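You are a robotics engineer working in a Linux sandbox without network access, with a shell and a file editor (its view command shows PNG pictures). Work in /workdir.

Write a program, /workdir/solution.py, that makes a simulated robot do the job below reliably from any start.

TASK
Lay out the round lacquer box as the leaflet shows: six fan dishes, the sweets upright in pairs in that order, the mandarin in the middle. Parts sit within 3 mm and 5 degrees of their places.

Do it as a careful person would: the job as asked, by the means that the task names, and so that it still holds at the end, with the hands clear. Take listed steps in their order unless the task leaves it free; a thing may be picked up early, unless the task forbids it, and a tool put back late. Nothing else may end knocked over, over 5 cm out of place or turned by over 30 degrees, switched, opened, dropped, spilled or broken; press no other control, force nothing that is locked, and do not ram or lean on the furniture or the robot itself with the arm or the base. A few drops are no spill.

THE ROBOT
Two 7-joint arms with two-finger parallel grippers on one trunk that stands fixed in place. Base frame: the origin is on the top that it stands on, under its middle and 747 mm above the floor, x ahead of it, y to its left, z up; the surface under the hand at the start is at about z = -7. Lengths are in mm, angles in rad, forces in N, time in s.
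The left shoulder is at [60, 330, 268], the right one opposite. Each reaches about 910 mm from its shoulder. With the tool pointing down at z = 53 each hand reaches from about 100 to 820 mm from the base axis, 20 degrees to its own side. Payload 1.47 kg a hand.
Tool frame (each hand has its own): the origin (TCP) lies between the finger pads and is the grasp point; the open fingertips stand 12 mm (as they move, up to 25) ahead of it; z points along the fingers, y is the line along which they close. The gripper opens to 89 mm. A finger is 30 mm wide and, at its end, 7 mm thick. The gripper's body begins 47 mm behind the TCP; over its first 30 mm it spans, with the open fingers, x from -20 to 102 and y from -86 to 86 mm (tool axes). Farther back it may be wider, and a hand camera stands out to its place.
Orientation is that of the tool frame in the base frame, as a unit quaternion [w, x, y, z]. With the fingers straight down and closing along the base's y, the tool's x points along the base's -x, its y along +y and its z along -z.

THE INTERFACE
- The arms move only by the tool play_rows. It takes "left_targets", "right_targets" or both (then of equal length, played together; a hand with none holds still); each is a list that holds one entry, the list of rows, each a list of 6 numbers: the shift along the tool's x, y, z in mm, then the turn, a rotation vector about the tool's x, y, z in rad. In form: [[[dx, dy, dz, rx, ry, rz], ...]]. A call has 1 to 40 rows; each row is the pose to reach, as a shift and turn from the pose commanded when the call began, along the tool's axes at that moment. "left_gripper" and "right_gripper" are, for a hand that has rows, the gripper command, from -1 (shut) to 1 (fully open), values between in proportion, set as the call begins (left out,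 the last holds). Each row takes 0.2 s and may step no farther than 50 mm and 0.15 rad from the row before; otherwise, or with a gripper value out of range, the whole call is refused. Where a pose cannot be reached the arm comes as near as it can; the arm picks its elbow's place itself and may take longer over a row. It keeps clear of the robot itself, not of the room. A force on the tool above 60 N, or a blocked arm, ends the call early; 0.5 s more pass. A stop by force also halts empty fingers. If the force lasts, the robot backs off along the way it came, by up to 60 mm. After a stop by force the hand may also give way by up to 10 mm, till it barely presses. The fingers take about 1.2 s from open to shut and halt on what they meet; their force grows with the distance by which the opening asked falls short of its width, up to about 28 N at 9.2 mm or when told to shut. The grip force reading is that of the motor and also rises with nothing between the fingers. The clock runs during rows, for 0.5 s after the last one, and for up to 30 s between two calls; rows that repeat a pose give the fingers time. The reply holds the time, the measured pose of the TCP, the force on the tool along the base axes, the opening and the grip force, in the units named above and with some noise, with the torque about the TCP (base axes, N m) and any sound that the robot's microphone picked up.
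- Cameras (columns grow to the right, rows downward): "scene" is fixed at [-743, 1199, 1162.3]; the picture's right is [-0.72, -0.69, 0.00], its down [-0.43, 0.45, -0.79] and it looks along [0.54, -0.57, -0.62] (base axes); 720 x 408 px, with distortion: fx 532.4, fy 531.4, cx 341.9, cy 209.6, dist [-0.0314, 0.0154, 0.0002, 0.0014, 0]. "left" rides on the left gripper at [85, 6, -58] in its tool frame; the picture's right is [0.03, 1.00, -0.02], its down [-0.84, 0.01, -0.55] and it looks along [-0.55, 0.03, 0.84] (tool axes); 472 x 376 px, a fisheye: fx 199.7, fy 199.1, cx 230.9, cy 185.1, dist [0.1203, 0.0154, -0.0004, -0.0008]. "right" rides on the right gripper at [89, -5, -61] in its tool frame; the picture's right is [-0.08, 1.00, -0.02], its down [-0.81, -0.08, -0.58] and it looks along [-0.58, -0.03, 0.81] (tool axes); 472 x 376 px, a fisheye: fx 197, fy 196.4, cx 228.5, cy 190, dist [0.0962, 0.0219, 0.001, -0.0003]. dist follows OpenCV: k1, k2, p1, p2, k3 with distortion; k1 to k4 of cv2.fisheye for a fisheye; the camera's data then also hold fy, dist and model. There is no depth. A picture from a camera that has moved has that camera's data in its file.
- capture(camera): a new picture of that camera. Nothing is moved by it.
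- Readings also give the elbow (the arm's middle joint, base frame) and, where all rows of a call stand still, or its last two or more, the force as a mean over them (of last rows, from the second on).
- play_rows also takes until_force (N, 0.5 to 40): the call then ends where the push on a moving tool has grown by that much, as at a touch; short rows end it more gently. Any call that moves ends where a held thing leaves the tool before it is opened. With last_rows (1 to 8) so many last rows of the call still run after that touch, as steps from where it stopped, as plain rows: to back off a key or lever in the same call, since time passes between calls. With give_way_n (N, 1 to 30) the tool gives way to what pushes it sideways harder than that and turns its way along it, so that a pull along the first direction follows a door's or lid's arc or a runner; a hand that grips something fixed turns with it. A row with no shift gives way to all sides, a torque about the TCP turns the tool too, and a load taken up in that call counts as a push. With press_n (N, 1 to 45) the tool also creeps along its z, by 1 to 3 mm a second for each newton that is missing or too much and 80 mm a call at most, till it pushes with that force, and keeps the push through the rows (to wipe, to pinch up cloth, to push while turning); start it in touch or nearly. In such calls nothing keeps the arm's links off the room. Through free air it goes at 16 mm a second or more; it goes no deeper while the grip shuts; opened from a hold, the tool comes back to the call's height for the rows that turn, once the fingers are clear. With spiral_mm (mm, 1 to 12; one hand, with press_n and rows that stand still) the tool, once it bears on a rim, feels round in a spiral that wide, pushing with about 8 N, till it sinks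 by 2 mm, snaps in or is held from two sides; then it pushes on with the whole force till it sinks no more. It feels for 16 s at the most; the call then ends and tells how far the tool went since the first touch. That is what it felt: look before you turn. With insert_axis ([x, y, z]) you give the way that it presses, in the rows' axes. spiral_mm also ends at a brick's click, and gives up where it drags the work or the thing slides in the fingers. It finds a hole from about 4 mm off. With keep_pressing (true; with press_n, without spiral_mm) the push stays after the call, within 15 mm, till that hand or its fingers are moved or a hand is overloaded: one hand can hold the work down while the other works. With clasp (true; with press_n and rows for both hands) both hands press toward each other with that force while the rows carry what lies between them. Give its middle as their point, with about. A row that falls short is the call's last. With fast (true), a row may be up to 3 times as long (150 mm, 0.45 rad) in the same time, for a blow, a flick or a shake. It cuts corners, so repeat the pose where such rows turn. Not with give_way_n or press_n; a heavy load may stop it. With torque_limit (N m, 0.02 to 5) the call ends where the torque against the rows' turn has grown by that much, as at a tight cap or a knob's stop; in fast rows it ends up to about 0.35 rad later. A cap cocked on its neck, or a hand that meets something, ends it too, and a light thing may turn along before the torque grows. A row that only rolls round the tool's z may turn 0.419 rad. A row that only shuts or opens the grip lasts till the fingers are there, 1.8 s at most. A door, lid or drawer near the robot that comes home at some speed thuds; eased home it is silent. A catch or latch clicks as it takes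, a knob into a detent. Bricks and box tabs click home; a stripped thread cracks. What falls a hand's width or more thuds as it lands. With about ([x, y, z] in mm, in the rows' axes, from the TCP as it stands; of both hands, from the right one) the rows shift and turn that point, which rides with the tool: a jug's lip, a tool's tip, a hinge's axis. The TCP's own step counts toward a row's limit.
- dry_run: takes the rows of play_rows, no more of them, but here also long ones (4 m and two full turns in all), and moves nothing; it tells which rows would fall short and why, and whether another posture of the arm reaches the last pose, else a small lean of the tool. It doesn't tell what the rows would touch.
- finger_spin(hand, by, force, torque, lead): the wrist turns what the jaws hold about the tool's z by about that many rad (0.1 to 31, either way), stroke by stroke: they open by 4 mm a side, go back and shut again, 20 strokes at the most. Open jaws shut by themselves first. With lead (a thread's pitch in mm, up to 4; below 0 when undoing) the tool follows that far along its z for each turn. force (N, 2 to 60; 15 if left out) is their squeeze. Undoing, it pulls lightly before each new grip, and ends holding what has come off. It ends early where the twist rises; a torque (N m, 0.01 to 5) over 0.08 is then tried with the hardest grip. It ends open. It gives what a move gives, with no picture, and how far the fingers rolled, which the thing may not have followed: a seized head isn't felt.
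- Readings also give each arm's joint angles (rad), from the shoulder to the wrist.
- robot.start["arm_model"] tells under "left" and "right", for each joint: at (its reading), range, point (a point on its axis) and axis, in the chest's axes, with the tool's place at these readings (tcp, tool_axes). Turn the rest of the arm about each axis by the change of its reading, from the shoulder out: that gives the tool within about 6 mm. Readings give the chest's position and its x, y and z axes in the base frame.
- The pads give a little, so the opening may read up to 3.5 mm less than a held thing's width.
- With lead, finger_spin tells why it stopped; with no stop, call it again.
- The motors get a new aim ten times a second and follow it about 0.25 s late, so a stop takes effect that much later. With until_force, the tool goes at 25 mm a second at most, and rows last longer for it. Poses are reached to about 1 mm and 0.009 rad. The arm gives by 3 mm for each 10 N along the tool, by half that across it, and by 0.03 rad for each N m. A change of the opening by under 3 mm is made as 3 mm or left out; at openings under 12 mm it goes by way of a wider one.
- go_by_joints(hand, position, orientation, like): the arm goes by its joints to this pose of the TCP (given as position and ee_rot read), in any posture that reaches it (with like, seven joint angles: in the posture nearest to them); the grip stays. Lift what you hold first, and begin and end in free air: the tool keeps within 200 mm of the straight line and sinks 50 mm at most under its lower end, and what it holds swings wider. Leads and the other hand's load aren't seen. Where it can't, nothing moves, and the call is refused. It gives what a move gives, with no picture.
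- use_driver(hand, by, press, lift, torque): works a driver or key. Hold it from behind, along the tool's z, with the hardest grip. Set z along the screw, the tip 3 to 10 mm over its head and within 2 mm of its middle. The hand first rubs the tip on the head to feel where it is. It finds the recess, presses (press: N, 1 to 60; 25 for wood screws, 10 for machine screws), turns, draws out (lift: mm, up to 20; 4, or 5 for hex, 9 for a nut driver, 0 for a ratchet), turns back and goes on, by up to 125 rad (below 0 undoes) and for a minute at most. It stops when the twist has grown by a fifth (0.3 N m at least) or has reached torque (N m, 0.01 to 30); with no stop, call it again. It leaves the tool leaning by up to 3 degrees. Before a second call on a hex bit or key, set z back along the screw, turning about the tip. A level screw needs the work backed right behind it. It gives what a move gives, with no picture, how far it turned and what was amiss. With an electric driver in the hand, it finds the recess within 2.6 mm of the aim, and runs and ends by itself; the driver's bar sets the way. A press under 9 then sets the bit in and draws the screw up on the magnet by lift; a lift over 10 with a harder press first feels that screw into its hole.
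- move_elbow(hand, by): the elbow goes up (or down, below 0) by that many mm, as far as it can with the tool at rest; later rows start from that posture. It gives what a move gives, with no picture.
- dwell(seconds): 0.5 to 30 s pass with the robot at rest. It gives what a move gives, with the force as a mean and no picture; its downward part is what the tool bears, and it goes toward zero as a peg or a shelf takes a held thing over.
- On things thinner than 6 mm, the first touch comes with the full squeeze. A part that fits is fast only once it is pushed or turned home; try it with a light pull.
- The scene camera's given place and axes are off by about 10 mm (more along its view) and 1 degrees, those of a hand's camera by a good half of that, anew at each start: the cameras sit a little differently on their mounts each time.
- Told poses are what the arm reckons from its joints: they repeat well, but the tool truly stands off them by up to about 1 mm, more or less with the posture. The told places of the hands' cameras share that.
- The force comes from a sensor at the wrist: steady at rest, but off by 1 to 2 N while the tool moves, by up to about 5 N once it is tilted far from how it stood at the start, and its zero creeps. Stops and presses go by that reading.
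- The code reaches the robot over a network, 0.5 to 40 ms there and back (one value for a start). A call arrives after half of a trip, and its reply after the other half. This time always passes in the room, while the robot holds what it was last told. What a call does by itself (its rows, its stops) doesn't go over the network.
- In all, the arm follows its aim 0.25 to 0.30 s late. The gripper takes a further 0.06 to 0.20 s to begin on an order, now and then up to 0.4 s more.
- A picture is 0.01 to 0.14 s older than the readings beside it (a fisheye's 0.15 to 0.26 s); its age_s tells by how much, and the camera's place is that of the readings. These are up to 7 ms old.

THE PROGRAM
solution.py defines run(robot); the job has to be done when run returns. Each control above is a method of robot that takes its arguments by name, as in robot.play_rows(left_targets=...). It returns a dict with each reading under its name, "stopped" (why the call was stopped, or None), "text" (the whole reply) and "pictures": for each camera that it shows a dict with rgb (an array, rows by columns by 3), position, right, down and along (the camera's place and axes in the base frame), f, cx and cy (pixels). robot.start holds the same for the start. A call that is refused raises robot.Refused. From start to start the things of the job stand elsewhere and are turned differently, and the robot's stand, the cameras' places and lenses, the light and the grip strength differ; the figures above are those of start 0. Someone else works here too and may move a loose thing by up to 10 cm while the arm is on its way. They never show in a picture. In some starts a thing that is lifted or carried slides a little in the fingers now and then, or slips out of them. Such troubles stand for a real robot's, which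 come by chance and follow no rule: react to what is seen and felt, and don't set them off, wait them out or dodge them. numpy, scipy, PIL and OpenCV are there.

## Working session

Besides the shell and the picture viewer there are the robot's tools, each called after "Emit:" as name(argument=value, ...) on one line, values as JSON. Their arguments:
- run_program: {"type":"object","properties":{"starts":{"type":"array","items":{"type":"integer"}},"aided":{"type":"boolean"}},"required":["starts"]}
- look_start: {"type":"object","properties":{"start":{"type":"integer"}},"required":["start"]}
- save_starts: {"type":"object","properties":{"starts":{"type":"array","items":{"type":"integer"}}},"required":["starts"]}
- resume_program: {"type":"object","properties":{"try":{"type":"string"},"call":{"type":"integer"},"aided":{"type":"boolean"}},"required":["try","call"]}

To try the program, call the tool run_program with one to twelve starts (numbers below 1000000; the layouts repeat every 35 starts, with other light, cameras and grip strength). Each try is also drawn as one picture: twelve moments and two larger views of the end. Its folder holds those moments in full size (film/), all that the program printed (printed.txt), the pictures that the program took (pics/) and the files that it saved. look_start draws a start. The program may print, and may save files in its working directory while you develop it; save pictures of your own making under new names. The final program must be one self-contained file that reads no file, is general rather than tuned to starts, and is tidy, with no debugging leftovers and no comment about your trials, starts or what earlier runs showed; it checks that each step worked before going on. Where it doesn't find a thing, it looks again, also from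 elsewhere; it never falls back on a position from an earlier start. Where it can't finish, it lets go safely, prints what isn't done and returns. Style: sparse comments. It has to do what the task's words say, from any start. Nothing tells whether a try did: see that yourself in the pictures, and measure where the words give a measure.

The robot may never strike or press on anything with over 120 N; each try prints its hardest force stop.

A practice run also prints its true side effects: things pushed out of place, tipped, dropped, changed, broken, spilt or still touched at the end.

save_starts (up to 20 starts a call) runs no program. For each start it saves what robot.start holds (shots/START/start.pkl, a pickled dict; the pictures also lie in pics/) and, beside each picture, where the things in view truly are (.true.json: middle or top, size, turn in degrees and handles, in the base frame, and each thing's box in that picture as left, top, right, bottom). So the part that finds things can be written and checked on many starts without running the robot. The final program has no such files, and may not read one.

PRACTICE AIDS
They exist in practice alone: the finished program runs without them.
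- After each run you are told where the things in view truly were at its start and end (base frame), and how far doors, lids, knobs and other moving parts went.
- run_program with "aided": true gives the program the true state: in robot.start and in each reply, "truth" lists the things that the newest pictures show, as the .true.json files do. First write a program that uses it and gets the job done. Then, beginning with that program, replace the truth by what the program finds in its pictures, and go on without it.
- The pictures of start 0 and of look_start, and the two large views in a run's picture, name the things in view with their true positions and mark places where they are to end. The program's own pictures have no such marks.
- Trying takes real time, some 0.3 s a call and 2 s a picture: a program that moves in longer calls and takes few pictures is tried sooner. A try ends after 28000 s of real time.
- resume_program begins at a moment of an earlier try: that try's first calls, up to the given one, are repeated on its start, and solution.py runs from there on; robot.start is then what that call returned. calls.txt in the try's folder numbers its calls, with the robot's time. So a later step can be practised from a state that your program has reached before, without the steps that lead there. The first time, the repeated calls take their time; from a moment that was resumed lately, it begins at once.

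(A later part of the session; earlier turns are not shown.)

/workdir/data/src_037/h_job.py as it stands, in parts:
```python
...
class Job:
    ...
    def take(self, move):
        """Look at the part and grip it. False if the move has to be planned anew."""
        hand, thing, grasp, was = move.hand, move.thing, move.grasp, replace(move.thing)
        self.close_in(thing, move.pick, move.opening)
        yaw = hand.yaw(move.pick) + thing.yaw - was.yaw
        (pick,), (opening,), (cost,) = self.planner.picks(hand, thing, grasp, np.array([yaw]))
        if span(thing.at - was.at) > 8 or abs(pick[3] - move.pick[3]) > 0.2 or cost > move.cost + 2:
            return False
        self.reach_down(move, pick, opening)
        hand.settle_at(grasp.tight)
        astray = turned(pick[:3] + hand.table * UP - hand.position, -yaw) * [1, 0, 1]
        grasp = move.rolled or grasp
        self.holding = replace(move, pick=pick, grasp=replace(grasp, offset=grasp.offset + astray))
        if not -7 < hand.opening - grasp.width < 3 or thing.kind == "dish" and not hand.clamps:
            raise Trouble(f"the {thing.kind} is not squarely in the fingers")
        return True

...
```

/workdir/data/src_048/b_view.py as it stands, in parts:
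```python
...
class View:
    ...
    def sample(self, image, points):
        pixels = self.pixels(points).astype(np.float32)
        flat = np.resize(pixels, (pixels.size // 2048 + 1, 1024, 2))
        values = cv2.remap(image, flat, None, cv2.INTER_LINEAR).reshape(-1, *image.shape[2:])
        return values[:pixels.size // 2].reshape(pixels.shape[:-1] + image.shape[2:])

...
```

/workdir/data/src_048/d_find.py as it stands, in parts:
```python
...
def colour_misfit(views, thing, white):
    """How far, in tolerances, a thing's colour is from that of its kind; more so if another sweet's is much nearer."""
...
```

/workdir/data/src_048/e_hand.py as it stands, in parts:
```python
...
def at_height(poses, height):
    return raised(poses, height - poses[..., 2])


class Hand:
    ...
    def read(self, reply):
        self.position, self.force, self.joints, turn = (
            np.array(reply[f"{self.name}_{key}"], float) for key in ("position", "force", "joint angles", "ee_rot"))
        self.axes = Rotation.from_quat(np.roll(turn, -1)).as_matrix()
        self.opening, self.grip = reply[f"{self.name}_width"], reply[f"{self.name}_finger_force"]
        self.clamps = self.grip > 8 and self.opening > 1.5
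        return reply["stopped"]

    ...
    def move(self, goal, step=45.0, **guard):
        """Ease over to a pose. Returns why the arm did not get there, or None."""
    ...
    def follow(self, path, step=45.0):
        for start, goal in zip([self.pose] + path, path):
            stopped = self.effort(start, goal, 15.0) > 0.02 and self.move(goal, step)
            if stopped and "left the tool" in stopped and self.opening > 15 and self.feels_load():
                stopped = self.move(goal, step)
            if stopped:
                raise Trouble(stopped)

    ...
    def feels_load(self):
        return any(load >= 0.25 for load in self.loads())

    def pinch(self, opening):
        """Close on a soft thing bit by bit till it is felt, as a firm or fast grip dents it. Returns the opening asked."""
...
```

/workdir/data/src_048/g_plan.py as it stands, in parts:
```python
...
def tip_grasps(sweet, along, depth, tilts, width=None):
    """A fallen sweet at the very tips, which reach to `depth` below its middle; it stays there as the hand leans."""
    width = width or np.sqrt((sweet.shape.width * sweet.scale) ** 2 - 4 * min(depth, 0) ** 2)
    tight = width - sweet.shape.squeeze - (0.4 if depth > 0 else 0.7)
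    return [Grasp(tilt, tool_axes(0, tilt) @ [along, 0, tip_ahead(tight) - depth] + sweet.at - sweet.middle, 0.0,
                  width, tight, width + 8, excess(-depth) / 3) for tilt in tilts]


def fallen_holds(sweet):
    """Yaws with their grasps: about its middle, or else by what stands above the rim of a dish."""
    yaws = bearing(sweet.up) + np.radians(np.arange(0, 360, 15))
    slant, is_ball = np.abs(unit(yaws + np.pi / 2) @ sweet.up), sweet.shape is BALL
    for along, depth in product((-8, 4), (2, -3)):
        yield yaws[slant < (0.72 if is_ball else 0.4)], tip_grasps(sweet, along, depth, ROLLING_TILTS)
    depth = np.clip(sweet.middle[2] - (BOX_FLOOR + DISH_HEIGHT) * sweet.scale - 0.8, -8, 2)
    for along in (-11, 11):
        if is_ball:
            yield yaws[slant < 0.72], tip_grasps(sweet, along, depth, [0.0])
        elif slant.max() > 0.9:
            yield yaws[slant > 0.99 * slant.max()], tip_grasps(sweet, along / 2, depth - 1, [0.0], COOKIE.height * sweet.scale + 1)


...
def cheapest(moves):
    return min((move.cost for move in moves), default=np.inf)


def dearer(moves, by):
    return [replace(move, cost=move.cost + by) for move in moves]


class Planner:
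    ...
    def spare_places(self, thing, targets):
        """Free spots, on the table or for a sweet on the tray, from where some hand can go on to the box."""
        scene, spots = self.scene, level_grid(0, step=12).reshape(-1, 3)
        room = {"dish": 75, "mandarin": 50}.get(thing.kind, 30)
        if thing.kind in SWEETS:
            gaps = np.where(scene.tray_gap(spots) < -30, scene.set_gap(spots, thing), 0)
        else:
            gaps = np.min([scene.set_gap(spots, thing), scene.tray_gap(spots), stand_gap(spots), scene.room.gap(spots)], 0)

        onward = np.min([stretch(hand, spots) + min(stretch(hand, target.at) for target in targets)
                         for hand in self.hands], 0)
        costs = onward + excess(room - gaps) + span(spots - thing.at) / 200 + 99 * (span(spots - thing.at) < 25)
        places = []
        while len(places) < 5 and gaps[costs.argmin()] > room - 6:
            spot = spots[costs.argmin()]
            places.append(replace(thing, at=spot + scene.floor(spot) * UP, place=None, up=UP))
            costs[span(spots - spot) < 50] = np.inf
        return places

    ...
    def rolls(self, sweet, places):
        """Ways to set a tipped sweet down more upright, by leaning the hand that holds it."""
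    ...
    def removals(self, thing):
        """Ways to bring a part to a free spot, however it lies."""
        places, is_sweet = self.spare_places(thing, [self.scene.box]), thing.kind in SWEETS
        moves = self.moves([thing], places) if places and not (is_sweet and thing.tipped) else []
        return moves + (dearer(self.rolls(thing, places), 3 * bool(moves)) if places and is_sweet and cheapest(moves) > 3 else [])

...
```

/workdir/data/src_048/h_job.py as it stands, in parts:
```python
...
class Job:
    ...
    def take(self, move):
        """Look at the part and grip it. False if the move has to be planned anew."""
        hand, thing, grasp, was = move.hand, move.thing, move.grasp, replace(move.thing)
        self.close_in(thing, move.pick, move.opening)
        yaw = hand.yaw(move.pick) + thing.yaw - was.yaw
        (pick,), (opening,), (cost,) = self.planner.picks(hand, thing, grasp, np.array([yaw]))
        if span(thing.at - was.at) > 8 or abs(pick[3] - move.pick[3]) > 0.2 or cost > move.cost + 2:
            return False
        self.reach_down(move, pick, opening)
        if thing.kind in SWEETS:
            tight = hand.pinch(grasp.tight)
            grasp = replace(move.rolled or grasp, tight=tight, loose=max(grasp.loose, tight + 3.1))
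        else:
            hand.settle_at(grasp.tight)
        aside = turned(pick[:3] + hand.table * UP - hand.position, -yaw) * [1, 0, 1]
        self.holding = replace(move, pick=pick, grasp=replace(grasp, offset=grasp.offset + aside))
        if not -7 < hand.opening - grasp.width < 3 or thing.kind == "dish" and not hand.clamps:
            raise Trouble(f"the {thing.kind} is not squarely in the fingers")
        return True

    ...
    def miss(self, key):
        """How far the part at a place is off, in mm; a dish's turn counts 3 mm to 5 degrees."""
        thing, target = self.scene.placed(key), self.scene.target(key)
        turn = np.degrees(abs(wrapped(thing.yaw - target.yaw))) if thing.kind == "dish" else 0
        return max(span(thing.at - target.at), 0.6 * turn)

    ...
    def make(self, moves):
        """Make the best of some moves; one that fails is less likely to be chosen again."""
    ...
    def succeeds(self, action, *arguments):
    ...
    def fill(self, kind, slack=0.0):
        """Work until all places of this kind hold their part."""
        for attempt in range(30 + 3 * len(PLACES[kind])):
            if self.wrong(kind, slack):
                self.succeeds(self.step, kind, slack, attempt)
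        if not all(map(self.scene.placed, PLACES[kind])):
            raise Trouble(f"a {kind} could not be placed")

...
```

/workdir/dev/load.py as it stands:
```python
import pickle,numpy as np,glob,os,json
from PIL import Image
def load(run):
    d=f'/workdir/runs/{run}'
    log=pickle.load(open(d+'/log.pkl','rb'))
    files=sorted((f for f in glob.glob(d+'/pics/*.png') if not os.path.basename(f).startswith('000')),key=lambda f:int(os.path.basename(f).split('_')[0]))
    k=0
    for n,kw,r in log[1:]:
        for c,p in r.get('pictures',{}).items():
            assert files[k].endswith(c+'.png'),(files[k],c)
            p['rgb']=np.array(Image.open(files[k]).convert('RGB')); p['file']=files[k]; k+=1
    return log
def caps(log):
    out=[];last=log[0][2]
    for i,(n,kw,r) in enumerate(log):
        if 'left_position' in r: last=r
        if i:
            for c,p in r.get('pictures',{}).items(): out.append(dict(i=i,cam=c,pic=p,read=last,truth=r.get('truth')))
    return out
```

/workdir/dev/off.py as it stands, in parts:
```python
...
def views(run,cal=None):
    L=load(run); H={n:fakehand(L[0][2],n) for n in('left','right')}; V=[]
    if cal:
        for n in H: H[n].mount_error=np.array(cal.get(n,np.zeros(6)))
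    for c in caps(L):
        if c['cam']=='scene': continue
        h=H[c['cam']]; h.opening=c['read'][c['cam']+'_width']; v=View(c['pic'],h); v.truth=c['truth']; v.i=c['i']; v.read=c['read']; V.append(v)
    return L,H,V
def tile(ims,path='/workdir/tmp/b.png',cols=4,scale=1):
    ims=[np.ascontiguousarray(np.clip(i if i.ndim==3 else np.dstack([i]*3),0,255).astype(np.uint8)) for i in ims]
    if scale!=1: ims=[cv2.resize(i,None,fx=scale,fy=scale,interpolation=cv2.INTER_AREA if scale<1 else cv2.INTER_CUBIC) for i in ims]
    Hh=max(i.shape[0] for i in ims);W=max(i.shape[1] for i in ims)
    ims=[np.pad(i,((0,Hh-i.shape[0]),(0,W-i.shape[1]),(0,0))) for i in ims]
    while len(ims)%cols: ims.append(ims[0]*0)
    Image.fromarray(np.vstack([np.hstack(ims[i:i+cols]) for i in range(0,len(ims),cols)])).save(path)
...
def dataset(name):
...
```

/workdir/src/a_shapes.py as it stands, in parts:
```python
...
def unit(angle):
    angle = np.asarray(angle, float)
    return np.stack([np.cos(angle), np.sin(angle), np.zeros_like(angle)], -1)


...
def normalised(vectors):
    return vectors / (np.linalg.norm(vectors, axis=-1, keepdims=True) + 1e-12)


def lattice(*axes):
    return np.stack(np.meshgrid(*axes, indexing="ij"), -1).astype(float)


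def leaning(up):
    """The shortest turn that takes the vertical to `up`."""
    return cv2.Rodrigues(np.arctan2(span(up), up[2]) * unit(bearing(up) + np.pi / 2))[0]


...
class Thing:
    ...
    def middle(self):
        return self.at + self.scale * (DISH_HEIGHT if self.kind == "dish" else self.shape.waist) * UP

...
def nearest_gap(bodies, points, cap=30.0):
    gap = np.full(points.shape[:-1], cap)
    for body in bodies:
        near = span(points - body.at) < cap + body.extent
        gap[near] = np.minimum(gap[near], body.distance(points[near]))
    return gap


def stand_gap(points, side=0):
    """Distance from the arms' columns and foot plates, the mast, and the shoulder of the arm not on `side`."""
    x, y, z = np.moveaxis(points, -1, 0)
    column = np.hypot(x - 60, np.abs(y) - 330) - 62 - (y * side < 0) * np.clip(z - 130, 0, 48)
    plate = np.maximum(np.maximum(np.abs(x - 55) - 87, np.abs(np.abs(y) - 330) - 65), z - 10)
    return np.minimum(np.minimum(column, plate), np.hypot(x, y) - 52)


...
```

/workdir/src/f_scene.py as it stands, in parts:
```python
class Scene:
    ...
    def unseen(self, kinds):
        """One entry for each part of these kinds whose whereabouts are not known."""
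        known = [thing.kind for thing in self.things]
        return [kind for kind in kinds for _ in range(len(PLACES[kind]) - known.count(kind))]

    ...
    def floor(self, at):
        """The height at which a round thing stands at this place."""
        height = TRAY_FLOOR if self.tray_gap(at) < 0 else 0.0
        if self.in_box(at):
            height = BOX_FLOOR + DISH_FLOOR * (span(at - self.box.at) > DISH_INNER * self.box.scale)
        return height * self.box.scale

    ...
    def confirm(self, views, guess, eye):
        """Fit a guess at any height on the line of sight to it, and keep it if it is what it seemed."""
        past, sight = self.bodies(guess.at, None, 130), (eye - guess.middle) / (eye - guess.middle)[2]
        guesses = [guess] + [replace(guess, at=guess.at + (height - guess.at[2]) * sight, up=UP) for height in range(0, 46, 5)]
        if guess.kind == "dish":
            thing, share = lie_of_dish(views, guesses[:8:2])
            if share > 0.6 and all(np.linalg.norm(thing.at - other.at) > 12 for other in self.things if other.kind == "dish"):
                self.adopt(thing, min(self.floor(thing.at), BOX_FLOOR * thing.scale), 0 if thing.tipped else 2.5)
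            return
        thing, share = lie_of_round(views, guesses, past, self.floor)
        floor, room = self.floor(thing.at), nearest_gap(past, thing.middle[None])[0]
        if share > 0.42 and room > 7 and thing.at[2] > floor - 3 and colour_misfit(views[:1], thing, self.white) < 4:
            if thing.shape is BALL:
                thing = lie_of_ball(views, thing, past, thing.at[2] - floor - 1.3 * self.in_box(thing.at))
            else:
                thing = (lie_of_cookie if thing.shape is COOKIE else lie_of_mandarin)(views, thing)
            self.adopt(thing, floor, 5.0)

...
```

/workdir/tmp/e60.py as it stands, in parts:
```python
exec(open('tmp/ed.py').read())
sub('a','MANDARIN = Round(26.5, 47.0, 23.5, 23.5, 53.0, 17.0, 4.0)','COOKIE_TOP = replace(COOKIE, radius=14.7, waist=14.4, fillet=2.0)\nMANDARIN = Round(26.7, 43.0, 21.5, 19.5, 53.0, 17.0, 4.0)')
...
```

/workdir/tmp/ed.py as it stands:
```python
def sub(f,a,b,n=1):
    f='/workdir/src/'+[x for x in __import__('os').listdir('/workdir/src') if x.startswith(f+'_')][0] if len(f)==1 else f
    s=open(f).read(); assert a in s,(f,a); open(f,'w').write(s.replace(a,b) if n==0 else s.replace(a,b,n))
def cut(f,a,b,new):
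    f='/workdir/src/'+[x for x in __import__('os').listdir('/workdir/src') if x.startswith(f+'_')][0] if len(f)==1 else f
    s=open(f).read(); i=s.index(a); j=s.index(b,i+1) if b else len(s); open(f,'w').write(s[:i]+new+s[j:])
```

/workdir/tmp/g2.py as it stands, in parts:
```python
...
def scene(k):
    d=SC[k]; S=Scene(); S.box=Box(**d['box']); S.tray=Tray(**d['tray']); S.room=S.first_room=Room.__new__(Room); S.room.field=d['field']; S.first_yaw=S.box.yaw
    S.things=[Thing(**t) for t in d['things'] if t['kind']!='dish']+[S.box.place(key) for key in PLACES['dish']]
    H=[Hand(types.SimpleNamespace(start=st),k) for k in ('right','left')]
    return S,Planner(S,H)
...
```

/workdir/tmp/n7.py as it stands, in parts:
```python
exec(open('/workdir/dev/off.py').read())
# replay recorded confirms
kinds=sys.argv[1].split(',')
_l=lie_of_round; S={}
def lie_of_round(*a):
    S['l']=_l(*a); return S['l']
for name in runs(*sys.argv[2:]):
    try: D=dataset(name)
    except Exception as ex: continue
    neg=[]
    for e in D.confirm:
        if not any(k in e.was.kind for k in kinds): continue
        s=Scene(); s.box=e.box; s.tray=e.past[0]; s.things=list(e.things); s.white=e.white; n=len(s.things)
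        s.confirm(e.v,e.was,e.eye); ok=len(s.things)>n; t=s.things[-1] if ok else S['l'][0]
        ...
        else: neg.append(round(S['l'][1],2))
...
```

```bash
cd /workdir && python - <<'E'
exec(open('tmp/ed.py').read())
sub('f','room > 7 and','room > 5 and')
E
time python tmp/n7.py cookie,mandarin 03 040 041 042 043 044 046 047 | cut -c1-150 | sed 's/array//; s/  */ /g; s/_start/_/' > tmp/n7.txt; wc -l tmp/n7.txt; grep -v " neg " tmp/n7.txt | head -90; grep " neg " tmp/n7.txt | tr '\n' ';'
```

```text
146 tmp/n7.txt
037_14 212 cocoa was True now True [380.64 25.06 12.01] None lean180 s0.98 c1.0 k0.98 (180, ([ 0.36, -0.06]))
037_14 220 cocoa was True now False [ 366.76 -141.5 -2.6 ] None lean52 s0.41 c3.0 k0.02 None
037_14 227 cocoa was True now True [ 441.65 -291.58 4.2 ] None lean180 s0.91 c0.7 k0.97 (180, ([ 0.35, -0.42]))
037_14 240 cocoa was True now True [ 368.15 -248.69 11.34] None lean90 s0.69 c1.0 k0.03 (91, ([-0.15, -0.31]))
037_14 248 cocoa was True now True [ 331.58 -224.28 4.2 ] None lean0 s0.98 c0.6 k0.90 (0, ([0.42, 0.28]))
037_14 304 almon was True now True [328.16 -35.23 8. ] None lean180 s0.94 c0.7 k0.82 None
037_14 312 almon was True now True [ 271.21 -207.94 11.34] None lean90 s0.61 c0.5 k0.05 None
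037_14 320 almon was True now True [ 322.3 -257. 4.2] None lean0 s0.93 c0.6 k0.17 None
037_14 338 almon was True now True [ 405.19 -275.99 4.2 ] None lean0 s0.89 c0.4 k0.15 (0, ([ 0.81, -0.01]))
037_20 244 almon was True now True [ 377. -140.25 4.19] None lean0 s0.96 c0.6 k0.19 (0, ([-0. , 0.25]))
037_25 189 cocoa was True now True [399.09 -93.08 18.72] None lean90 s0.55 c1.6 k0.18 (91, ([-0.09, 0.08]))
037_25 214 cocoa was True now True [399.34 -92.96 18.72] None lean90 s0.52 c1.4 k0.22 (91, ([-0.34, -0.04]))
037_25 222 cocoa was True now True [399.61 -93.06 18.72] None lean90 s0.53 c1.4 k0.22 (91, ([-0.61, 0.06]))
037_25 230 cocoa was True now True [400.47 -92.87 18.72] None lean90 s0.59 c1.6 k0.21 (91, ([-1.47, -0.13]))
037_25 238 cocoa was True now True [401.12 -93.04 18.72] None lean90 s0.54 c1.5 k0.36 (91, ([-1.12, 0.04]))
037_25 246 cocoa was True now True [399.79 -92.73 19.6 ] None lean77 s0.52 c1.5 k0.27 (91, ([ 0.21, -0.27]))
037_25 254 cocoa was True now True [401.23 -92.74 18.72] None lean90 s0.49 c1.5 k0.39 (91, ([-1.23, -0.26]))
037_25 262 cocoa was True now True [402.07 -92.61 18.72] None lean90 s0.48 c1.5 k0.46 (91, ([-1.07, -0.39]))
037_25 270 cocoa was True now True [402.09 -92.03 18.72] None lean90 s0.53 c1.5 k0.32 (91, ([-1.09, -0.97]))
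037_25 278 cocoa was True now True [402.27 -92.51 18.72] None lean90 s0.55 c1.6 k0.36 (91, ([-1.27, -0.49]))
037_25 286 cocoa was True now True [402.75 -92.23 18.72] None lean90 s0.55 c1.6 k0.36 (91, ([-0.75, 0.23]))
037_25 294 cocoa was True now True [404.54 -92.48 18.72] None lean90 s0.57 c1.7 k0.34 (91, ([-1.54, -0.52]))
037_25 302 cocoa was True now True [405.02 -92.32 18.72] None lean90 s0.51 c1.4 k0.38 (91, ([-1.02, -0.68]))
037_25 310 cocoa was True now True [404.74 -92.22 19.63] None lean77 s0.48 c1.6 k0.38 (91, ([-0.74, 0.22]))
037_25 318 cocoa was True now True [404.85 -92.31 18.72] None lean90 s0.51 c1.6 k0.40 (91, ([-0.85, 0.31]))
037_27 179 cocoa was True now True [ 390.16 -143.06 4.13] None lean0 s0.95 c0.8 k1.19 (0, ([ 0.84, -0.94]))
037_27 192 cocoa was True now True [ 437.83 -134.58 4.13] None lean180 s0.99 c1.2 k1.26 (180, ([ 0.17, -0.42]))
037_27 200 cocoa was True now True [ 465.32 -140.89 11.14] None lean90 s0.68 c1.1 k0.13 (91, ([-0.32, -1.11]))
037_27 208 cocoa was True now True [ 441.16 -140.51 4.13] None lean0 s1.00 c0.8 k1.21 (0, ([ 0.84, -0.49]))
037_31 307 almon was True now False [446.33 -6.05 16.67] None lean90 s0.43 c3.2 k0.13 None
037_31 356 almon was True now False [391.8 5.69 11.58] None lean52 s0.47 c1.9 k0.05 None
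037_31 364 almon was True now True [252.23 -7.26 12.25] None lean180 s0.93 c1.4 k0.14 (180, ([-0.23, 0.26]))
037_31 372 almon was True now False [ 356.7 -125.02 4.92] None lean39 s0.43 c1.6 k0.11 None
037_31 385 almon was True now False [444.38 -8.42 15.37] None lean65 s0.44 c1.0 k0.06 None
037_31 440 almon was True now False [392.56 5.22 12.9 ] None lean52 s0.51 c1.9 k0.08 None
037_31 449 almon was True now True [253.2 -7.06 12.25] None lean180 s0.85 c0.9 k0.10 (180, ([-0.2 , 0.06]))
037_31 474 almon was True now True [254.64 -10.22 12.25] None lean180 s0.87 c1.0 k0.17 (180, ([0.36, 0.22]))
037_31 487 almon was True now False [334.92 -95.25 18.98] None lean142 s0.48 c2.3 k0.08 None
037_31 512 almon was True now True [254.66 -9.97 12.25] None lean180 s0.92 c0.9 k0.16 (180, ([ 0.34, -0.03]))
037_31 537 almon was True now True [254.71 -8.26 12.25] None lean180 s0.93 c1.1 k0.11 (180, ([ 0.29, -0.74]))
037_31 562 almon was True now True [262.81 -13.5 12.25] None lean180 s0.94 c1.4 k0.15 (180, ([ 0.19, -0.5 ]))
037_31 570 almon was True now True [263.01 -13.56 12.25] None lean180 s0.95 c1.7 k0.18 (180, ([-0.01, -0.44]))
037_31 595 almon was True now True [262.57 -13.39 12.25] None lean180 s0.93 c1.3 k0.16 (180, ([ 0.43, -0.61]))
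037_8 185 cocoa was True now False [351.16 -75.1 -1.79] None lean77 s0.49 c2.8 k0.05 None
037_8 193 cocoa was True now False [ 252.06 -193.02 -0.81] None lean65 s0.45 c2.0 k0.05 None
037_8 200 cocoa was True now False [ 256.23 -190.48 2.45] None lean103 s0.41 c2.1 k0.10 None
037_8 224 cocoa was True now False [ 334.46 -255.7 9.12] None lean77 s0.53 c3.2 k0.06 None
037_8 237 cocoa was True now False [ 239.42 -161.4 -6.48] None lean129 s0.47 c2.0 k0.14 None
037_8 266 cocoa was True now True [ 495.85 -364.66 -0. ] None lean180 s0.91 c1.5 k0.97 (180, ([-0.85, 0.66]))
037_8 274 cocoa was True now False [ 368.21 -224.11 8.71] None lean103 s0.54 c2.9 k0.06 None
037_8 282 cocoa was True now False [353.15 -76.32 4.15] None lean90 s0.42 c1.6 k0.08 None
037_8 307 cocoa was True now True [ 417.48 -353.99 11.38] None lean90 s0.68 c1.4 k0.23 (91, ([-1.48, -1.01]))
037_8 315 cocoa was True now True [ 306.95 -461.06 4.22] None lean180 s0.93 c1.2 k1.15 (180, ([-0.95, 0.06]))
037_8 323 cocoa was True now True [ 307.32 -499.87 11.38] None lean90 s0.67 c1.5 k0.07 (91, ([-0.32, 1.87]))
037_8 331 cocoa was True now True [ 308.08 -462.86 4.22] None lean0 s0.89 c1.2 k0.98 (0, ([-1.08, 0.86]))
037_8 573 manda was True now True [ 343.88 -315.63 4.89] None lean129 s0.75 c0.3 k1.63 None
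037_8 691 cocoa was True now True [ 360.09 -151.25 12.05] (2, -1) lean0 s0.70 c1.6 k1.15 (0, ([-1.09, 0.25]))
037_8 696 cocoa was True now True [ 343.75 -118.44 12.05] (2, 1) lean0 s0.89 c1.5 k1.21 (0, ([-0.75, 0.44]))
037_8 704 cocoa was True now True [ 359.69 -150.82 12.05] (2, -1) lean0 s0.73 c1.5 k1.14 (0, ([-0.69, -0.18]))
039_62 96 almon was True now True [ 409.25 -246.98 4.13] None lean0 s0.93 c1.0 k0.17 (0, ([-0.25, -0.02]))
039_62 131 manda was False now True [357.38 93.15 7.87] () lean0 s0.64 c1.3 k1.97 None
039_62 164 manda was False now True [392.16 256.08 -0. ] None lean0 s0.67 c1.1 k1.28 None
039_62 181 manda was False now True [392.21 255.84 0. ] None lean0 s0.70 c0.9 k1.66 None
039_64 98 almon was True now True [ 369.91 -622.82 6.63] None lean13 s0.56 c1.3 k0.18 None
039_64 106 almon was True now True [ 367.66 -704.61 4.04] None lean0 s0.91 c1.2 k0.19 None
039_66 94 almon was True now True [ 220.69 -180.9 4.29] None lean0 s0.70 c0.8 k0.17 (0, ([ 0.31, -1.1 ]))
040_72 134 cocoa was False now True [364.38 25.59 11.19] (2, 1) lean0 s0.98 c1.1 k0.79 (0, ([-0.38, 0.41]))
040_72 161 cocoa was False now True [364.13 25.9 11.19] (2, 1) lean0 s0.93 c0.9 k0.77 (0, ([-0.13, 0.1 ]))
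040_72 171 cocoa was True now True [536.98 109.9 37.91] None lean65 s0.60 c2.6 k0.10 None
040_72 196 cocoa was True now True [364.27 25.62 11.19] (2, 1) lean0 s0.95 c1.0 k0.82 (0, ([-0.27, 0.38]))
040_72 210 cocoa was True now True [384.26 -53.65 18.93] None lean64 s0.57 c0.3 k0.71 (62, ([ 0.74, -0.35]))
040_72 218 cocoa was True now True [385.25 -55.04 18.93] None lean64 s0.61 c0.4 k0.78 (62, ([0.75, 0.04]))
040_72 226 cocoa was True now True [385.66 -56.45 18.93] None lean65 s0.56 c0.8 k0.79 (62, ([1.34, 0.45]))
040_72 234 cocoa was True now True [385.88 -57.63 18.93] None lean65 s0.60 c0.6 k0.77 (62, ([1.12, 0.63]))
040_72 242 cocoa was True now True [ 332.43 -384.07 3.92] None lean0 s0.99 c0.9 k0.86 (0, ([0.57, 0.07]))
040_73 147 cocoa was True now True [ 331.7 -458.51 11.52] None lean90 s0.60 c0.8 k0.02 (91, ([ 0.3 , -1.49]))
040_73 155 cocoa was True now True [ 331.49 -458.91 11.52] None lean90 s0.59 c1.1 k0.03 (91, ([ 0.51, -1.09]))
040_73 163 cocoa was True now True [ 332. -459.07 11.52] None lean90 s0.62 c1.1 k0.03 (91, ([ 0. , -0.93]))
040_73 171 cocoa was True now True [ 332.26 -459.23 11.52] None lean90 s0.61 c1.1 k0.03 (91, ([ 0.74, -0.77]))
040_73 181 cocoa was True now True [ 261.82 -534.42 4.27] None lean0 s1.00 c0.7 k0.81 (0, ([ 0.18, -0.58]))
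040_73 196 cocoa was True now True [ 422.37 -214.86 12.21] (2, 1) lean0 s0.78 c1.1 k0.74 (0, ([ 0.63, -0.14]))
040_73 241 almon was True now True [ 273.03 -216.71 19.46] None lean90 s0.54 c1.5 k0.04 None
040_73 285 almon was True now True [ 192.07 -455.23 11.11] None lean38 s0.44 c2.8 k0.00 None
040_73 334 almon was False now True [ 192.99 -457.84 9.34] None lean26 s0.43 c3.1 k0.02 None
040_73 438 almon was True now True [ 275.33 -220.4 19.46] None lean90 s0.57 c1.6 k0.05 None
040_73 468 almon was False now True [ 414.47 -237.89 20.23] None lean52 s0.50 c2.1 k0.02 None
040_73 480 almon was True now True [ 193.98 -456.92 11.11] None lean38 s0.43 c3.2 k0.02 None
040_73 488 almon was False now True [ 193. -458.78 9.34] None lean26 s0.43 c3.0 k0.03 None
040_73 534 almon was True now True [ 194.09 -457.26 9.43] None lean26 s0.45 c3.8 k0.03 None
040_73 761 almon was False now True [ 413.86 -240.05 20.19] None lean51 s0.45 c1.6 k0.06 None
037_14 neg 1 0.34;037_25 neg 3 0.33;037_31 neg 31 0.43;037_8 neg 13 0.42;039_62 neg 8 0.38;040_72 neg 6 0.41;040_73 neg 103 0.5;040_81 neg 14 0.33;042_83 neg 3 0.56;042_86 neg 99 0.43;042_89 neg 5 0.5;046_1003 neg 1 0.25;046_184 neg 1 0.32;046_205 neg 7 0.41;
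real	5m20.086s
user	5m1.471s
sys	0m4.775s
```

```bash
cd /workdir && grep -v " neg " tmp/n7.txt | tail -n +91 | cut -c1-120; cat > tmp/n1.py <<'E'
exec(open('/workdir/dev/off.py').read())
ims=[]
def crop(v,c,r=42):
    A=leaning(normalised(v.position-c)); g=c+lattice(np.arange(-r,r,.45),np.arange(-r,r,.45),[0])[:,:,0]@A.T; return v.sample(v.rgb,g)
for a in sys.argv[1:]:
    if not a.isdigit(): D=dataset(a); continue
    e=[e for e in D.confirm if e.n==int(a)][0]
    ims+=[crop(v,e.was.middle) for v in e.v]
tile(ims,cols=5)
E
python tmp/n1.py 037_start8 573 039_start62 131 048_start229 159 476 048_start244 348
```

```text
040_73 817 almon was True now True [ 275.48 -220.49 19.46] None lean90 s0.54 c1.4 k0.05 None
040_73 842 almon was True now True [ 275.56 -220.48 19.46] None lean90 s0.55 c1.5 k0.04 None
040_73 912 almon was True now True [ 304.43 -194.7 12.21] (4, -1) lean0 s0.82 c1.9 k0.34 (0, ([ 0.57, -0.3 ]))
040_73 917 almon was True now True [ 278.83 -220.65 19.46] None lean90 s0.64 c0.5 k0.06 None
040_73 931 almon was True now True [ 281.61 -220.36 19.46] None lean90 s0.52 c2.2 k0.10 None
040_73 939 almon was True now True [ 261.63 -522.75 4.27] None lean0 s0.97 c0.5 k0.14 None
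040_73 950 almon was True now True [ 304.31 -194.99 12.21] (4, -1) lean0 s0.85 c1.4 k0.20 (0, ([ 0.69, -0.01]))
040_73 970 almon was True now True [ 281.96 -224.17 12.21] (4, 1) lean0 s0.77 c1.5 k0.18 None
040_73 1081 manda was False now True [ 357.91 -265.67 8.14] () lean0 s0.54 c1.1 k1.36 None
040_73 1119 manda was False now True [ 261.19 -114.85 -0. ] None lean0 s0.77 c1.1 k1.54 None
040_73 1131 manda was False now True [ 260.85 -114.99 0. ] None lean0 s0.79 c1.1 k1.60 None
040_79 163 cocoa was True now True [ 321.57 -395.41 3.9 ] None lean0 s0.90 c1.4 k1.27 (0, ([-0.57, 0.41]))
040_81 307 cocoa was True now True [ 314.47 -353.39 8.34] None lean0 s0.92 c0.5 k0.47 (0, ([-0.47, 0.39]))
040_81 315 cocoa was True now True [ 320.41 -560.28 4.38] None lean0 s0.99 c0.1 k0.94 (0, ([-0.41, 0.28]))
040_81 357 almon was True now True [ 306.52 -624.09 4.38] None lean0 s0.91 c1.1 k0.26 None
040_81 414 manda was False now True [ 300.77 -366.95 8.34] () lean0 s0.73 c1.8 k1.32 None
040_81 469 manda was False now True [ 331.97 -186.85 -0. ] None lean0 s0.76 c1.4 k1.44 None
040_81 486 manda was False now True [ 332.07 -186.92 0. ] None lean0 s0.79 c0.6 k1.57 None
042_82 87 almon was True now True [281.08 -89.9 12.13] (4, -1) lean0 s0.70 c1.5 k0.13 (0, ([-0.08, -0.1 ]))
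042_82 99 almon was True now True [ 269.25 -126.53 12.13] (4, 1) lean0 s0.86 c1.4 k0.23 None
042_83 133 almon was True now True [ 178.97 -604.54 4.07] None lean0 s0.87 c0.5 k0.12 (0, ([0.03, 0.54]))
042_86 98 almon was True now True [281.68 44.06 11.3 ] (4, 1) lean0 s0.83 c3.2 k0.17 None
042_88 106 cocoa was True now True [289.76 43.5 11.28] (2, -1) lean0 s0.87 c1.4 k0.78 (0, ([0.24, 0.5 ]))
042_88 128 almon was True now True [158.2 20.57 11.28] (4, -1) lean0 s0.78 c1.1 k0.19 None
042_89 165 almon was False now True [355.01 37.57 19.1 ] None lean65 s0.45 c1.1 k0.17 None
042_89 172 almon was True now True [ 181. -223.07 3.95] None lean0 s0.93 c0.4 k0.14 (0, ([1. , 0.07]))
042_93 98 cocoa was True now True [ 372.33 -218.72 12.05] (2, -1) lean0 s0.93 c1.3 k0.82 (0, ([-0.33, -0.28]))
043_109 91 cocoa was True now True [424.62 218.37 11.13] (2, -1) lean0 s0.88 c1.3 k0.66 (0, ([0.38, 0.63]))
043_115 112 almon was True now True [ 148.85 -198.06 4.42] None lean0 s0.94 c0.2 k0.16 (0, ([0.15, 0.06]))
043_135 186 manda was True now True [ -18.1 -652.84 0. ] None lean0 s0.85 c1.8 k1.39 None
043_138 95 almon was True now True [ 184.6 -324.12 4.33] None lean0 s0.81 c1.4 k0.10 (0, ([0.4 , 1.12]))
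044_135 149 manda was True now True [ 7.89 -655.91 -0. ] None lean0 s0.80 c1.9 k1.38 None
044_140 73 cocoa was True now True [426.59 200.12 12.77] (2, -1) lean0 s0.96 c0.9 k0.79 (0, ([-0.59, -0.12]))
044_143 86 cocoa was True now True [ 301.68 -206.82 12.18] (2, -1) lean0 s0.95 c1.8 k0.91 (0, ([ 0.32, -0.18]))
044_158 78 cocoa was True now True [290.27 41.44 11.24] (2, -1) lean0 s0.91 c1.1 k0.94 (0, ([-0.27, 1.56]))
046_1003 139 manda was True now True [ 463.23 -442.96 5.32] None lean64 s0.74 c1.0 k1.32 None
046_1003 149 manda was False now True [ 472.26 -406.99 -0. ] None lean0 s0.79 c1.1 k1.64 None
046_1006 85 cocoa was True now True [ 393.51 -252.07 11.46] (2, 1) lean0 s0.89 c0.6 k0.88 (0, ([0.49, 0.07]))
046_184 122 manda was False now True [ 378.29 -477.45 0. ] None lean0 s0.78 c1.6 k0.65 None
046_184 129 manda was False now True [ 378.08 -477.5 0. ] None lean0 s0.82 c2.0 k0.76 None
046_198 102 almon was True now True [ 124.14 -489.08 4.21] None lean0 s0.72 c0.8 k0.11 (0, ([ 0.86, -0.92]))
046_200 27 cocoa was True now True [ 357.94 -439.57 4.11] None lean0 s0.94 c0.7 k1.00 (0, ([0.06, 0.57]))
```

View /workdir/tmp/b.png

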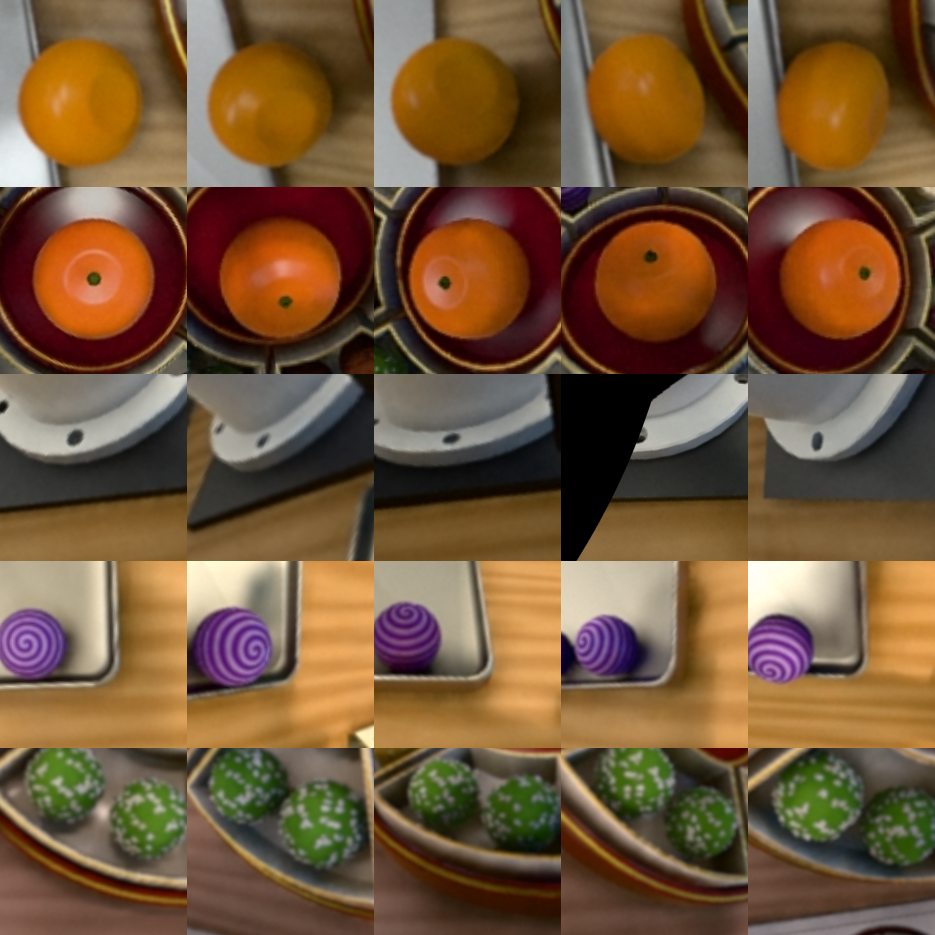

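```bash
cd /workdir && cat > tmp/e61.py <<'E'
exec(open('tmp/ed.py').read())
sub('f','''        floor, room = self.floor(thing.at), nearest_gap(past, thing.middle[None])[0]
        if share > 0.42 and room > 5 and thing.at[2] > floor - 3 and colour_misfit(views[:1], thing, self.white) < 4:''',
'''        floor, room = self.floor(thing.at), min(nearest_gap(past, thing.middle[None] + 2 * UP)[0], stand_gap(thing.middle))
        enough = 0.5 if thing.kind == "almond cookie" else 0.42
        if share > enough and room > 7 and thing.at[2] > floor - 3 and colour_misfit(views[:1], thing, self.white) < 4:''')
sub('g','''    slant, is_ball = np.abs(unit(yaws + np.pi / 2) @ sweet.up), sweet.shape is BALL
''','''    slant, is_ball = np.abs(unit(yaws + np.pi / 2) @ sweet.up), sweet.shape is BALL
    if sweet.shape is MANDARIN:
        yield yaws[slant < 0.4], tip_grasps(sweet, 0, 6, ROLLING_TILTS)
        return
''')
sub('g','''        places, is_sweet = self.spare_places(thing, [self.scene.box]), thing.kind in SWEETS
        moves = self.moves([thing], places) if places and not (is_sweet and thing.tipped) else []
        return moves + (dearer(self.rolls(thing, places), 3 * bool(moves)) if places and is_sweet and cheapest(moves) > 3 else [])''',
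'''        places, is_round = self.spare_places(thing, [self.scene.box]), thing.kind != "dish"
        moves = self.moves([thing], places) if places and not (is_round and thing.tipped) else []
        return moves + (dearer(self.rolls(thing, places), 3 * bool(moves)) if places and is_round and cheapest(moves) > 3 else [])''')
sub('h','''        if thing.kind in SWEETS:
            tight = hand.pinch(grasp.tight)
            grasp = replace(move.rolled or grasp, tight=tight, loose=max(grasp.loose, tight + 3.1))
''','''        grasp = move.rolled or grasp
        if thing.kind in SWEETS:
            tight = hand.pinch(grasp.tight)
            grasp = replace(grasp, tight=tight, loose=max(grasp.loose, tight + 3.1))
''')
sub('h','''        if not -7 < hand.opening - grasp.width < 3 or thing.kind == "dish" and not hand.clamps:
''','''        is_felt = thing.kind in SWEETS or (hand.clamps if thing.kind == "dish" else hand.feels_load())
        if not (is_felt and -7 < hand.opening - grasp.width < 3):
''')
E
python tmp/e61.py; ls tmp/x_*; cat tmp/x_stuck.py | head -30; grep -A12 "PLAN manda" runs/048_start2[12]*/notes.txt | grep -E "grip" | awk '{print $3,$4,$5}' | head -12 | tr '\n' ';'
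```

```text
tmp/x_stuck.py

def _lay(self):
    for hand in self.hands:
        hand.follow([at_height(hand.pose, HIGH), hand.rest])
    self.prepare(0); _print('unseen', self.scene.unseen(PLACES))
    h = next(h for h in self.hands if h.name == 'left'); self.use(h)
    def P(x, y, z, r, t=0.): return np.array([x, y, z, r, t], float)
    self.go(P(162, -36, 91, 2.9, .3))
    self.succeeds(h.follow, [P(-108, -237, 91, 3.9, .3), P(-204, -214, 100, 5.5), P(-204, -214, 100, 3.1), P(-204, -214, 100, 1.6)])
    _print('at', h.pose)
    self.succeeds(h.follow, [P(-137, -129, 100, 1.5), P(-137, -129, 330, 3.14), h.overhead(-0.5, 500)])
    for k in range(4):
        _print('at', h.pose, h.joints)
        if self.succeeds(self.use, h) and not h.contorted: break
    _print('end', h.pose, h.joints)
Job.lay_out = _lay
49.84 52.00 5.30;62.84 62.40 0.10;49.84 52.00 5.60;62.84 62.40 0.10;49.84 52.00 5.20;62.84 62.40 0.10;45.19 48.90 7.60;58.19 58.00 0.10;45.19 48.40 7.20;58.19 58.00 0.10;45.92 48.40 7.20;58.92 58.80 0.00;
```

```bash
cd /workdir && grep -n "is_felt" src/h_job.py | head -2; cat > tmp/x_mand.py <<'E'

def _tipit(self, fruit, in_box, angle):
    """Lay the mandarin over on purpose."""
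    P, S = self.planner, self.scene
    places = [replace(fruit, at=S.box.at + [8, 5, BOX_FLOOR * fruit.scale], place=None)] if in_box else P.spare_places(fruit, [S.box])
    places = [replace(p, at=p.at + 5 * UP) for p in places]
    real, moves = fruit.up, []
    for up in [-real] if fruit.tipped else [np.sin(angle) * unit(a) + np.cos(angle) * UP for a in np.arange(6) * 1.05]:
        fruit.up = up; moves += P.rolls(fruit, places)
    fruit.place = None
    self.make(moves)
def _lay(self):
    for hand in self.hands:
        hand.follow([at_height(hand.pose, HIGH), hand.rest])
    any(self.succeeds(self.prepare, k) for k in range(3)); S = self.scene
    wrong = self.wrong; self.wrong = lambda kind, slack: wrong(kind, slack) if kind == 'mandarin' else []
    def fruit():
        for k in range(4):
            if S.unseen(['mandarin']): self.succeeds(self.search, 'mandarin', k)
        return next(t for t in S.things if t.kind == 'mandarin')
    for in_box, times in ((False, 1), (True, 1), (False, 2)):
        for _ in range(times):
            self.succeeds(_tipit, self, fruit(), in_box, 1.4)
            _print('tipped', f'{np.degrees(np.arccos(fruit().up[2])):.0f}', len(_REC.log))
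        self.fill('mandarin'); _print('filled', self.miss(()), len(_REC.log))
Job.lay_out = _lay
E
./mk tmp/x_mand.py
```

```text
292:        is_felt = thing.kind in SWEETS or (hand.clamps if thing.kind == "dish" else hand.feels_load())
293:        if not (is_felt and -7 < hand.opening - grasp.width < 3):
2457 solution.py
```

Emit:
run_program(starts=[244,212,216], aided=true)

```text
start 244: the program ran to its end; ended at 839 s after 517 calls; force stops 0; side effects: none; picture: runs/049_start244/film.png
truly, at the start (base frame, mm): round lacquer box middle [342.0, -468.0, 1.0], turned -85.0 degrees; fan dish middle [176.0, -251.0, 2.0], turned 3.0 degrees; fan dish middle [164.0, -111.0, 2.0], turned -109.0 degrees; fan dish middle [315.0, -252.0, 2.0], turned -80.0 degrees; fan dish middle [302.0, -90.0, 2.0], turned -74.0 degrees; fan dish middle [414.0, -255.0, 2.0], turned -90.0 degrees; fan dish middle [491.0, -101.0, 2.0], turned 164.0 degrees; sesame ball middle [327.0, -798.0, 9.0], turned -69.0 degrees; sesame ball middle [391.0, -670.0, 9.0], turned -163.0 degrees; green tea ball middle [189.0, -662.0, 9.0], turned -99.0 degrees; green tea ball middle [174.0, -791.0, 9.0], turned 46.0 degrees; cocoa cookie middle [325.0, -728.0, 4.0], turned -11.0 degrees; cocoa cookie middle [331.0, -670.0, 4.0], turned 127.0 degrees; rose coconut ball middle [381.0, -826.0, 9.0], turned -9.0 degrees; rose coconut ball middle [243.0, -784.0, 9.0], turned 140.0 degrees; almond cookie middle [209.0, -734.0, 4.0], turned 91.0 degrees
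truly, at the end (base frame, mm): round lacquer box middle [342.0, -468.0, 1.0], turned -85.0 degrees; fan dish middle [176.0, -251.0, 2.0], turned 3.0 degrees; fan dish middle [164.0, -111.0, 2.0], turned -109.0 degrees; fan dish middle [315.0, -252.0, 2.0], turned -80.0 degrees; fan dish middle [302.0, -90.0, 2.0], turned -74.0 degrees; fan dish middle [414.0, -255.0, 2.0], turned -90.0 degrees; fan dish middle [491.0, -101.0, 2.0], turned 164.0 degrees; sesame ball middle [327.0, -798.0, 9.0], turned -69.0 degrees; sesame ball middle [391.0, -670.0, 9.0], turned -163.0 degrees; green tea ball middle [189.0, -662.0, 9.0], turned -99.0 degrees; green tea ball middle [174.0, -791.0, 9.0], turned 46.0 degrees; cocoa cookie middle [325.0, -728.0, 4.0], turned -11.0 degrees; cocoa cookie middle [331.0, -670.0, 4.0], turned 127.0 degrees; rose coconut ball middle [381.0, -826.0, 9.0], turned -9.0 degrees; rose coconut ball middle [243.0, -784.0, 9.0], turned 140.0 degrees; almond cookie middle [209.0, -734.0, 4.0], turned 91.0 degrees
tipped 64 143
filled 1.2234986773840881 209
tipped 70 256
filled 0.29455521639049204 328
tipped 64 368
tipped 167 408
filled 0.49324816285570244 516
Not done: dish, 6 of 6 not in place
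Not done: sesame ball, 2 of 2 not in place
Not done: green tea ball, 2 of 2 not in place
Not done: cocoa cookie, 2 of 2 not in place
Not done: rose coconut ball, 2 of 2 not in place
Not done: almond cookie, 2 of 2 not in place
Not done: taro swirl puff, 2 of 2 not in place
d - - - - - - s - - g - - c - - r - - a - - t - - m 0.5
calls 518 pics 101 real 666 s, robot 640 s

start 212: the program ran to its end; ended at 972 s after 569 calls; force stops 0; side effects: none; picture: runs/049_start212/film.png
truly, at the start (base frame, mm): round lacquer box middle [323.0, -45.0, 8.0], turned 167.0 degrees; fan dish middle [130.0, 130.0, 9.0], turned -49.0 degrees; fan dish middle [212.0, 312.0, 9.0], turned -126.0 degrees; fan dish middle [301.0, 186.0, 9.0], turned -85.0 degrees; fan dish middle [346.0, 313.0, 9.0], turned -66.0 degrees; fan dish middle [437.0, 166.0, 9.0], turned -81.0 degrees; fan dish middle [452.0, 305.0, 9.0], turned -102.0 degrees; sesame ball middle [340.0, -343.0, 15.0], turned 69.0 degrees; sesame ball middle [393.0, -296.0, 15.0], turned 69.0 degrees; green tea ball middle [289.0, -333.0, 15.0], turned -120.0 degrees; green tea ball middle [358.0, -399.0, 15.0], turned -163.0 degrees; cocoa cookie middle [267.0, -283.0, 11.0], turned -110.0 degrees; cocoa cookie middle [425.0, -360.0, 11.0], turned -75.0 degrees; rose coconut ball middle [223.0, -264.0, 15.0], turned -23.0 degrees; rose coconut ball middle [196.0, -400.0, 15.0], turned -35.0 degrees; almond cookie middle [237.0, -353.0, 11.0], turned 64.0 degrees
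truly, at the end (base frame, mm): round lacquer box middle [323.0, -45.0, 8.0], turned 167.0 degrees; fan dish middle [130.0, 130.0, 9.0], turned -49.0 degrees; fan dish middle [212.0, 312.0, 9.0], turned -126.0 degrees; fan dish middle [301.0, 186.0, 9.0], turned -85.0 degrees; fan dish middle [346.0, 313.0, 9.0], turned -66.0 degrees; fan dish middle [437.0, 166.0, 9.0], turned -81.0 degrees; fan dish middle [452.0, 305.0, 9.0], turned -102.0 degrees; sesame ball middle [340.0, -343.0, 15.0], turned 69.0 degrees; sesame ball middle [393.0, -296.0, 15.0], turned 69.0 degrees; green tea ball middle [289.0, -333.0, 15.0], turned -120.0 degrees; green tea ball middle [358.0, -399.0, 15.0], turned -163.0 degrees; cocoa cookie middle [267.0, -283.0, 11.0], turned -110.0 degrees; cocoa cookie middle [425.0, -360.0, 11.0], turned -75.0 degrees; rose coconut ball middle [223.0, -264.0, 15.0], turned -23.0 degrees; rose coconut ball middle [196.0, -400.0, 15.0], turned -35.0 degrees; almond cookie middle [237.0, -353.0, 11.0], turned 64.0 degrees
tipped 64 144
filled 1.3102004027874325 272
stopped in row 5 (left hand): the held thing left the tool; the commanded pose is now the measured one
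tipped 0 323
filled 0.610065190670092 345
tipped 64 394
tipped 167 440
filled 0.6436687847421184 567
Not done: dish, 6 of 6 not in place
Not done: sesame ball, 2 of 2 not in place
Not done: green tea ball, 2 of 2 not in place
Not done: cocoa cookie, 2 of 2 not in place
Not done: rose coconut ball, 2 of 2 not in place
Not done: almond cookie, 2 of 2 not in place
Not done: taro swirl puff, 2 of 2 not in place
d - - - - - - s - - g - - c - - r - - a - - t - - m 0.6
calls 570 pics 114 real 723 s, robot 688 s

start 216: the program ran to its end; ended at 529 s after 335 calls; force stops 0; side effects: sweet mandarin broken; picture: runs/049_start216/film.png
truly, at the start (base frame, mm): round lacquer box middle [308.0, -42.0, 6.0], turned -87.0 degrees; fan dish middle [136.0, 105.0, 7.0], turned 104.0 degrees; fan dish middle [232.0, 269.0, 7.0], turned 46.0 degrees; fan dish middle [286.0, 162.0, 7.0], turned -22.0 degrees; fan dish middle [370.0, 315.0, 7.0], turned -84.0 degrees; fan dish middle [424.0, 170.0, 7.0], turned 172.0 degrees; fan dish middle [593.0, 309.0, 7.0], turned 134.0 degrees; sesame ball middle [293.0, -355.0, 13.0], turned -130.0 degrees; sesame ball middle [254.0, -367.0, 13.0], turned -161.0 degrees; green tea ball middle [221.0, -240.0, 13.0], turned -95.0 degrees; green tea ball middle [352.0, -278.0, 13.0], turned -148.0 degrees; cocoa cookie middle [354.0, -339.0, 8.0], turned -25.0 degrees; cocoa cookie middle [417.0, -333.0, 8.0], turned 20.0 degrees; rose coconut ball middle [416.0, -253.0, 13.0], turned -81.0 degrees; rose coconut ball middle [297.0, -231.0, 13.0], turned -154.0 degrees; almond cookie middle [245.0, -327.0, 8.0], turned -118.0 degrees
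truly, at the end (base frame, mm): round lacquer box middle [308.0, -42.0, 6.0], turned -87.0 degrees; fan dish middle [136.0, 105.0, 7.0], turned 104.0 degrees; fan dish middle [232.0, 269.0, 7.0], turned 46.0 degrees; fan dish middle [286.0, 162.0, 7.0], turned -22.0 degrees; fan dish middle [370.0, 315.0, 7.0], turned -84.0 degrees; fan dish middle [424.0, 170.0, 7.0], turned 172.0 degrees; fan dish middle [593.0, 309.0, 7.0], turned 134.0 degrees; sesame ball middle [293.0, -355.0, 13.0], turned -130.0 degrees; sesame ball middle [254.0, -367.0, 13.0], turned -161.0 degrees; green tea ball middle [221.0, -240.0, 13.0], turned -95.0 degrees; green tea ball middle [352.0, -278.0, 13.0], turned -148.0 degrees; cocoa cookie middle [354.0, -339.0, 8.0], turned -25.0 degrees; cocoa cookie middle [417.0, -333.0, 8.0], turned 20.0 degrees; rose coconut ball middle [416.0, -253.0, 13.0], turned -81.0 degrees; rose coconut ball middle [297.0, -231.0, 13.0], turned -154.0 degrees; almond cookie middle [245.0, -327.0, 8.0], turned -118.0 degrees
the mandarin is not squarely in the fingers
tipped 0 174
filled 1.3256317940426772 197
tipped 0 240
filled 0.6682485973490683 240
the mandarin is not squarely in the fingers
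tipped 0 285
the mandarin is not squarely in the fingers
tipped 0 334
filled 0.4247857650011095 334
Not done: dish, 6 of 6 not in place
Not done: sesame ball, 2 of 2 not in place
Not done: green tea ball, 2 of 2 not in place
Not done: cocoa cookie, 2 of 2 not in place
Not done: rose coconut ball, 2 of 2 not in place
Not done: almond cookie, 2 of 2 not in place
Not done: taro swirl puff, 2 of 2 not in place
d - - - - - - s - - g - - c - - r - - a - - t - - m 0.4
calls 336 pics 75 real 396 s, robot 370 s
```

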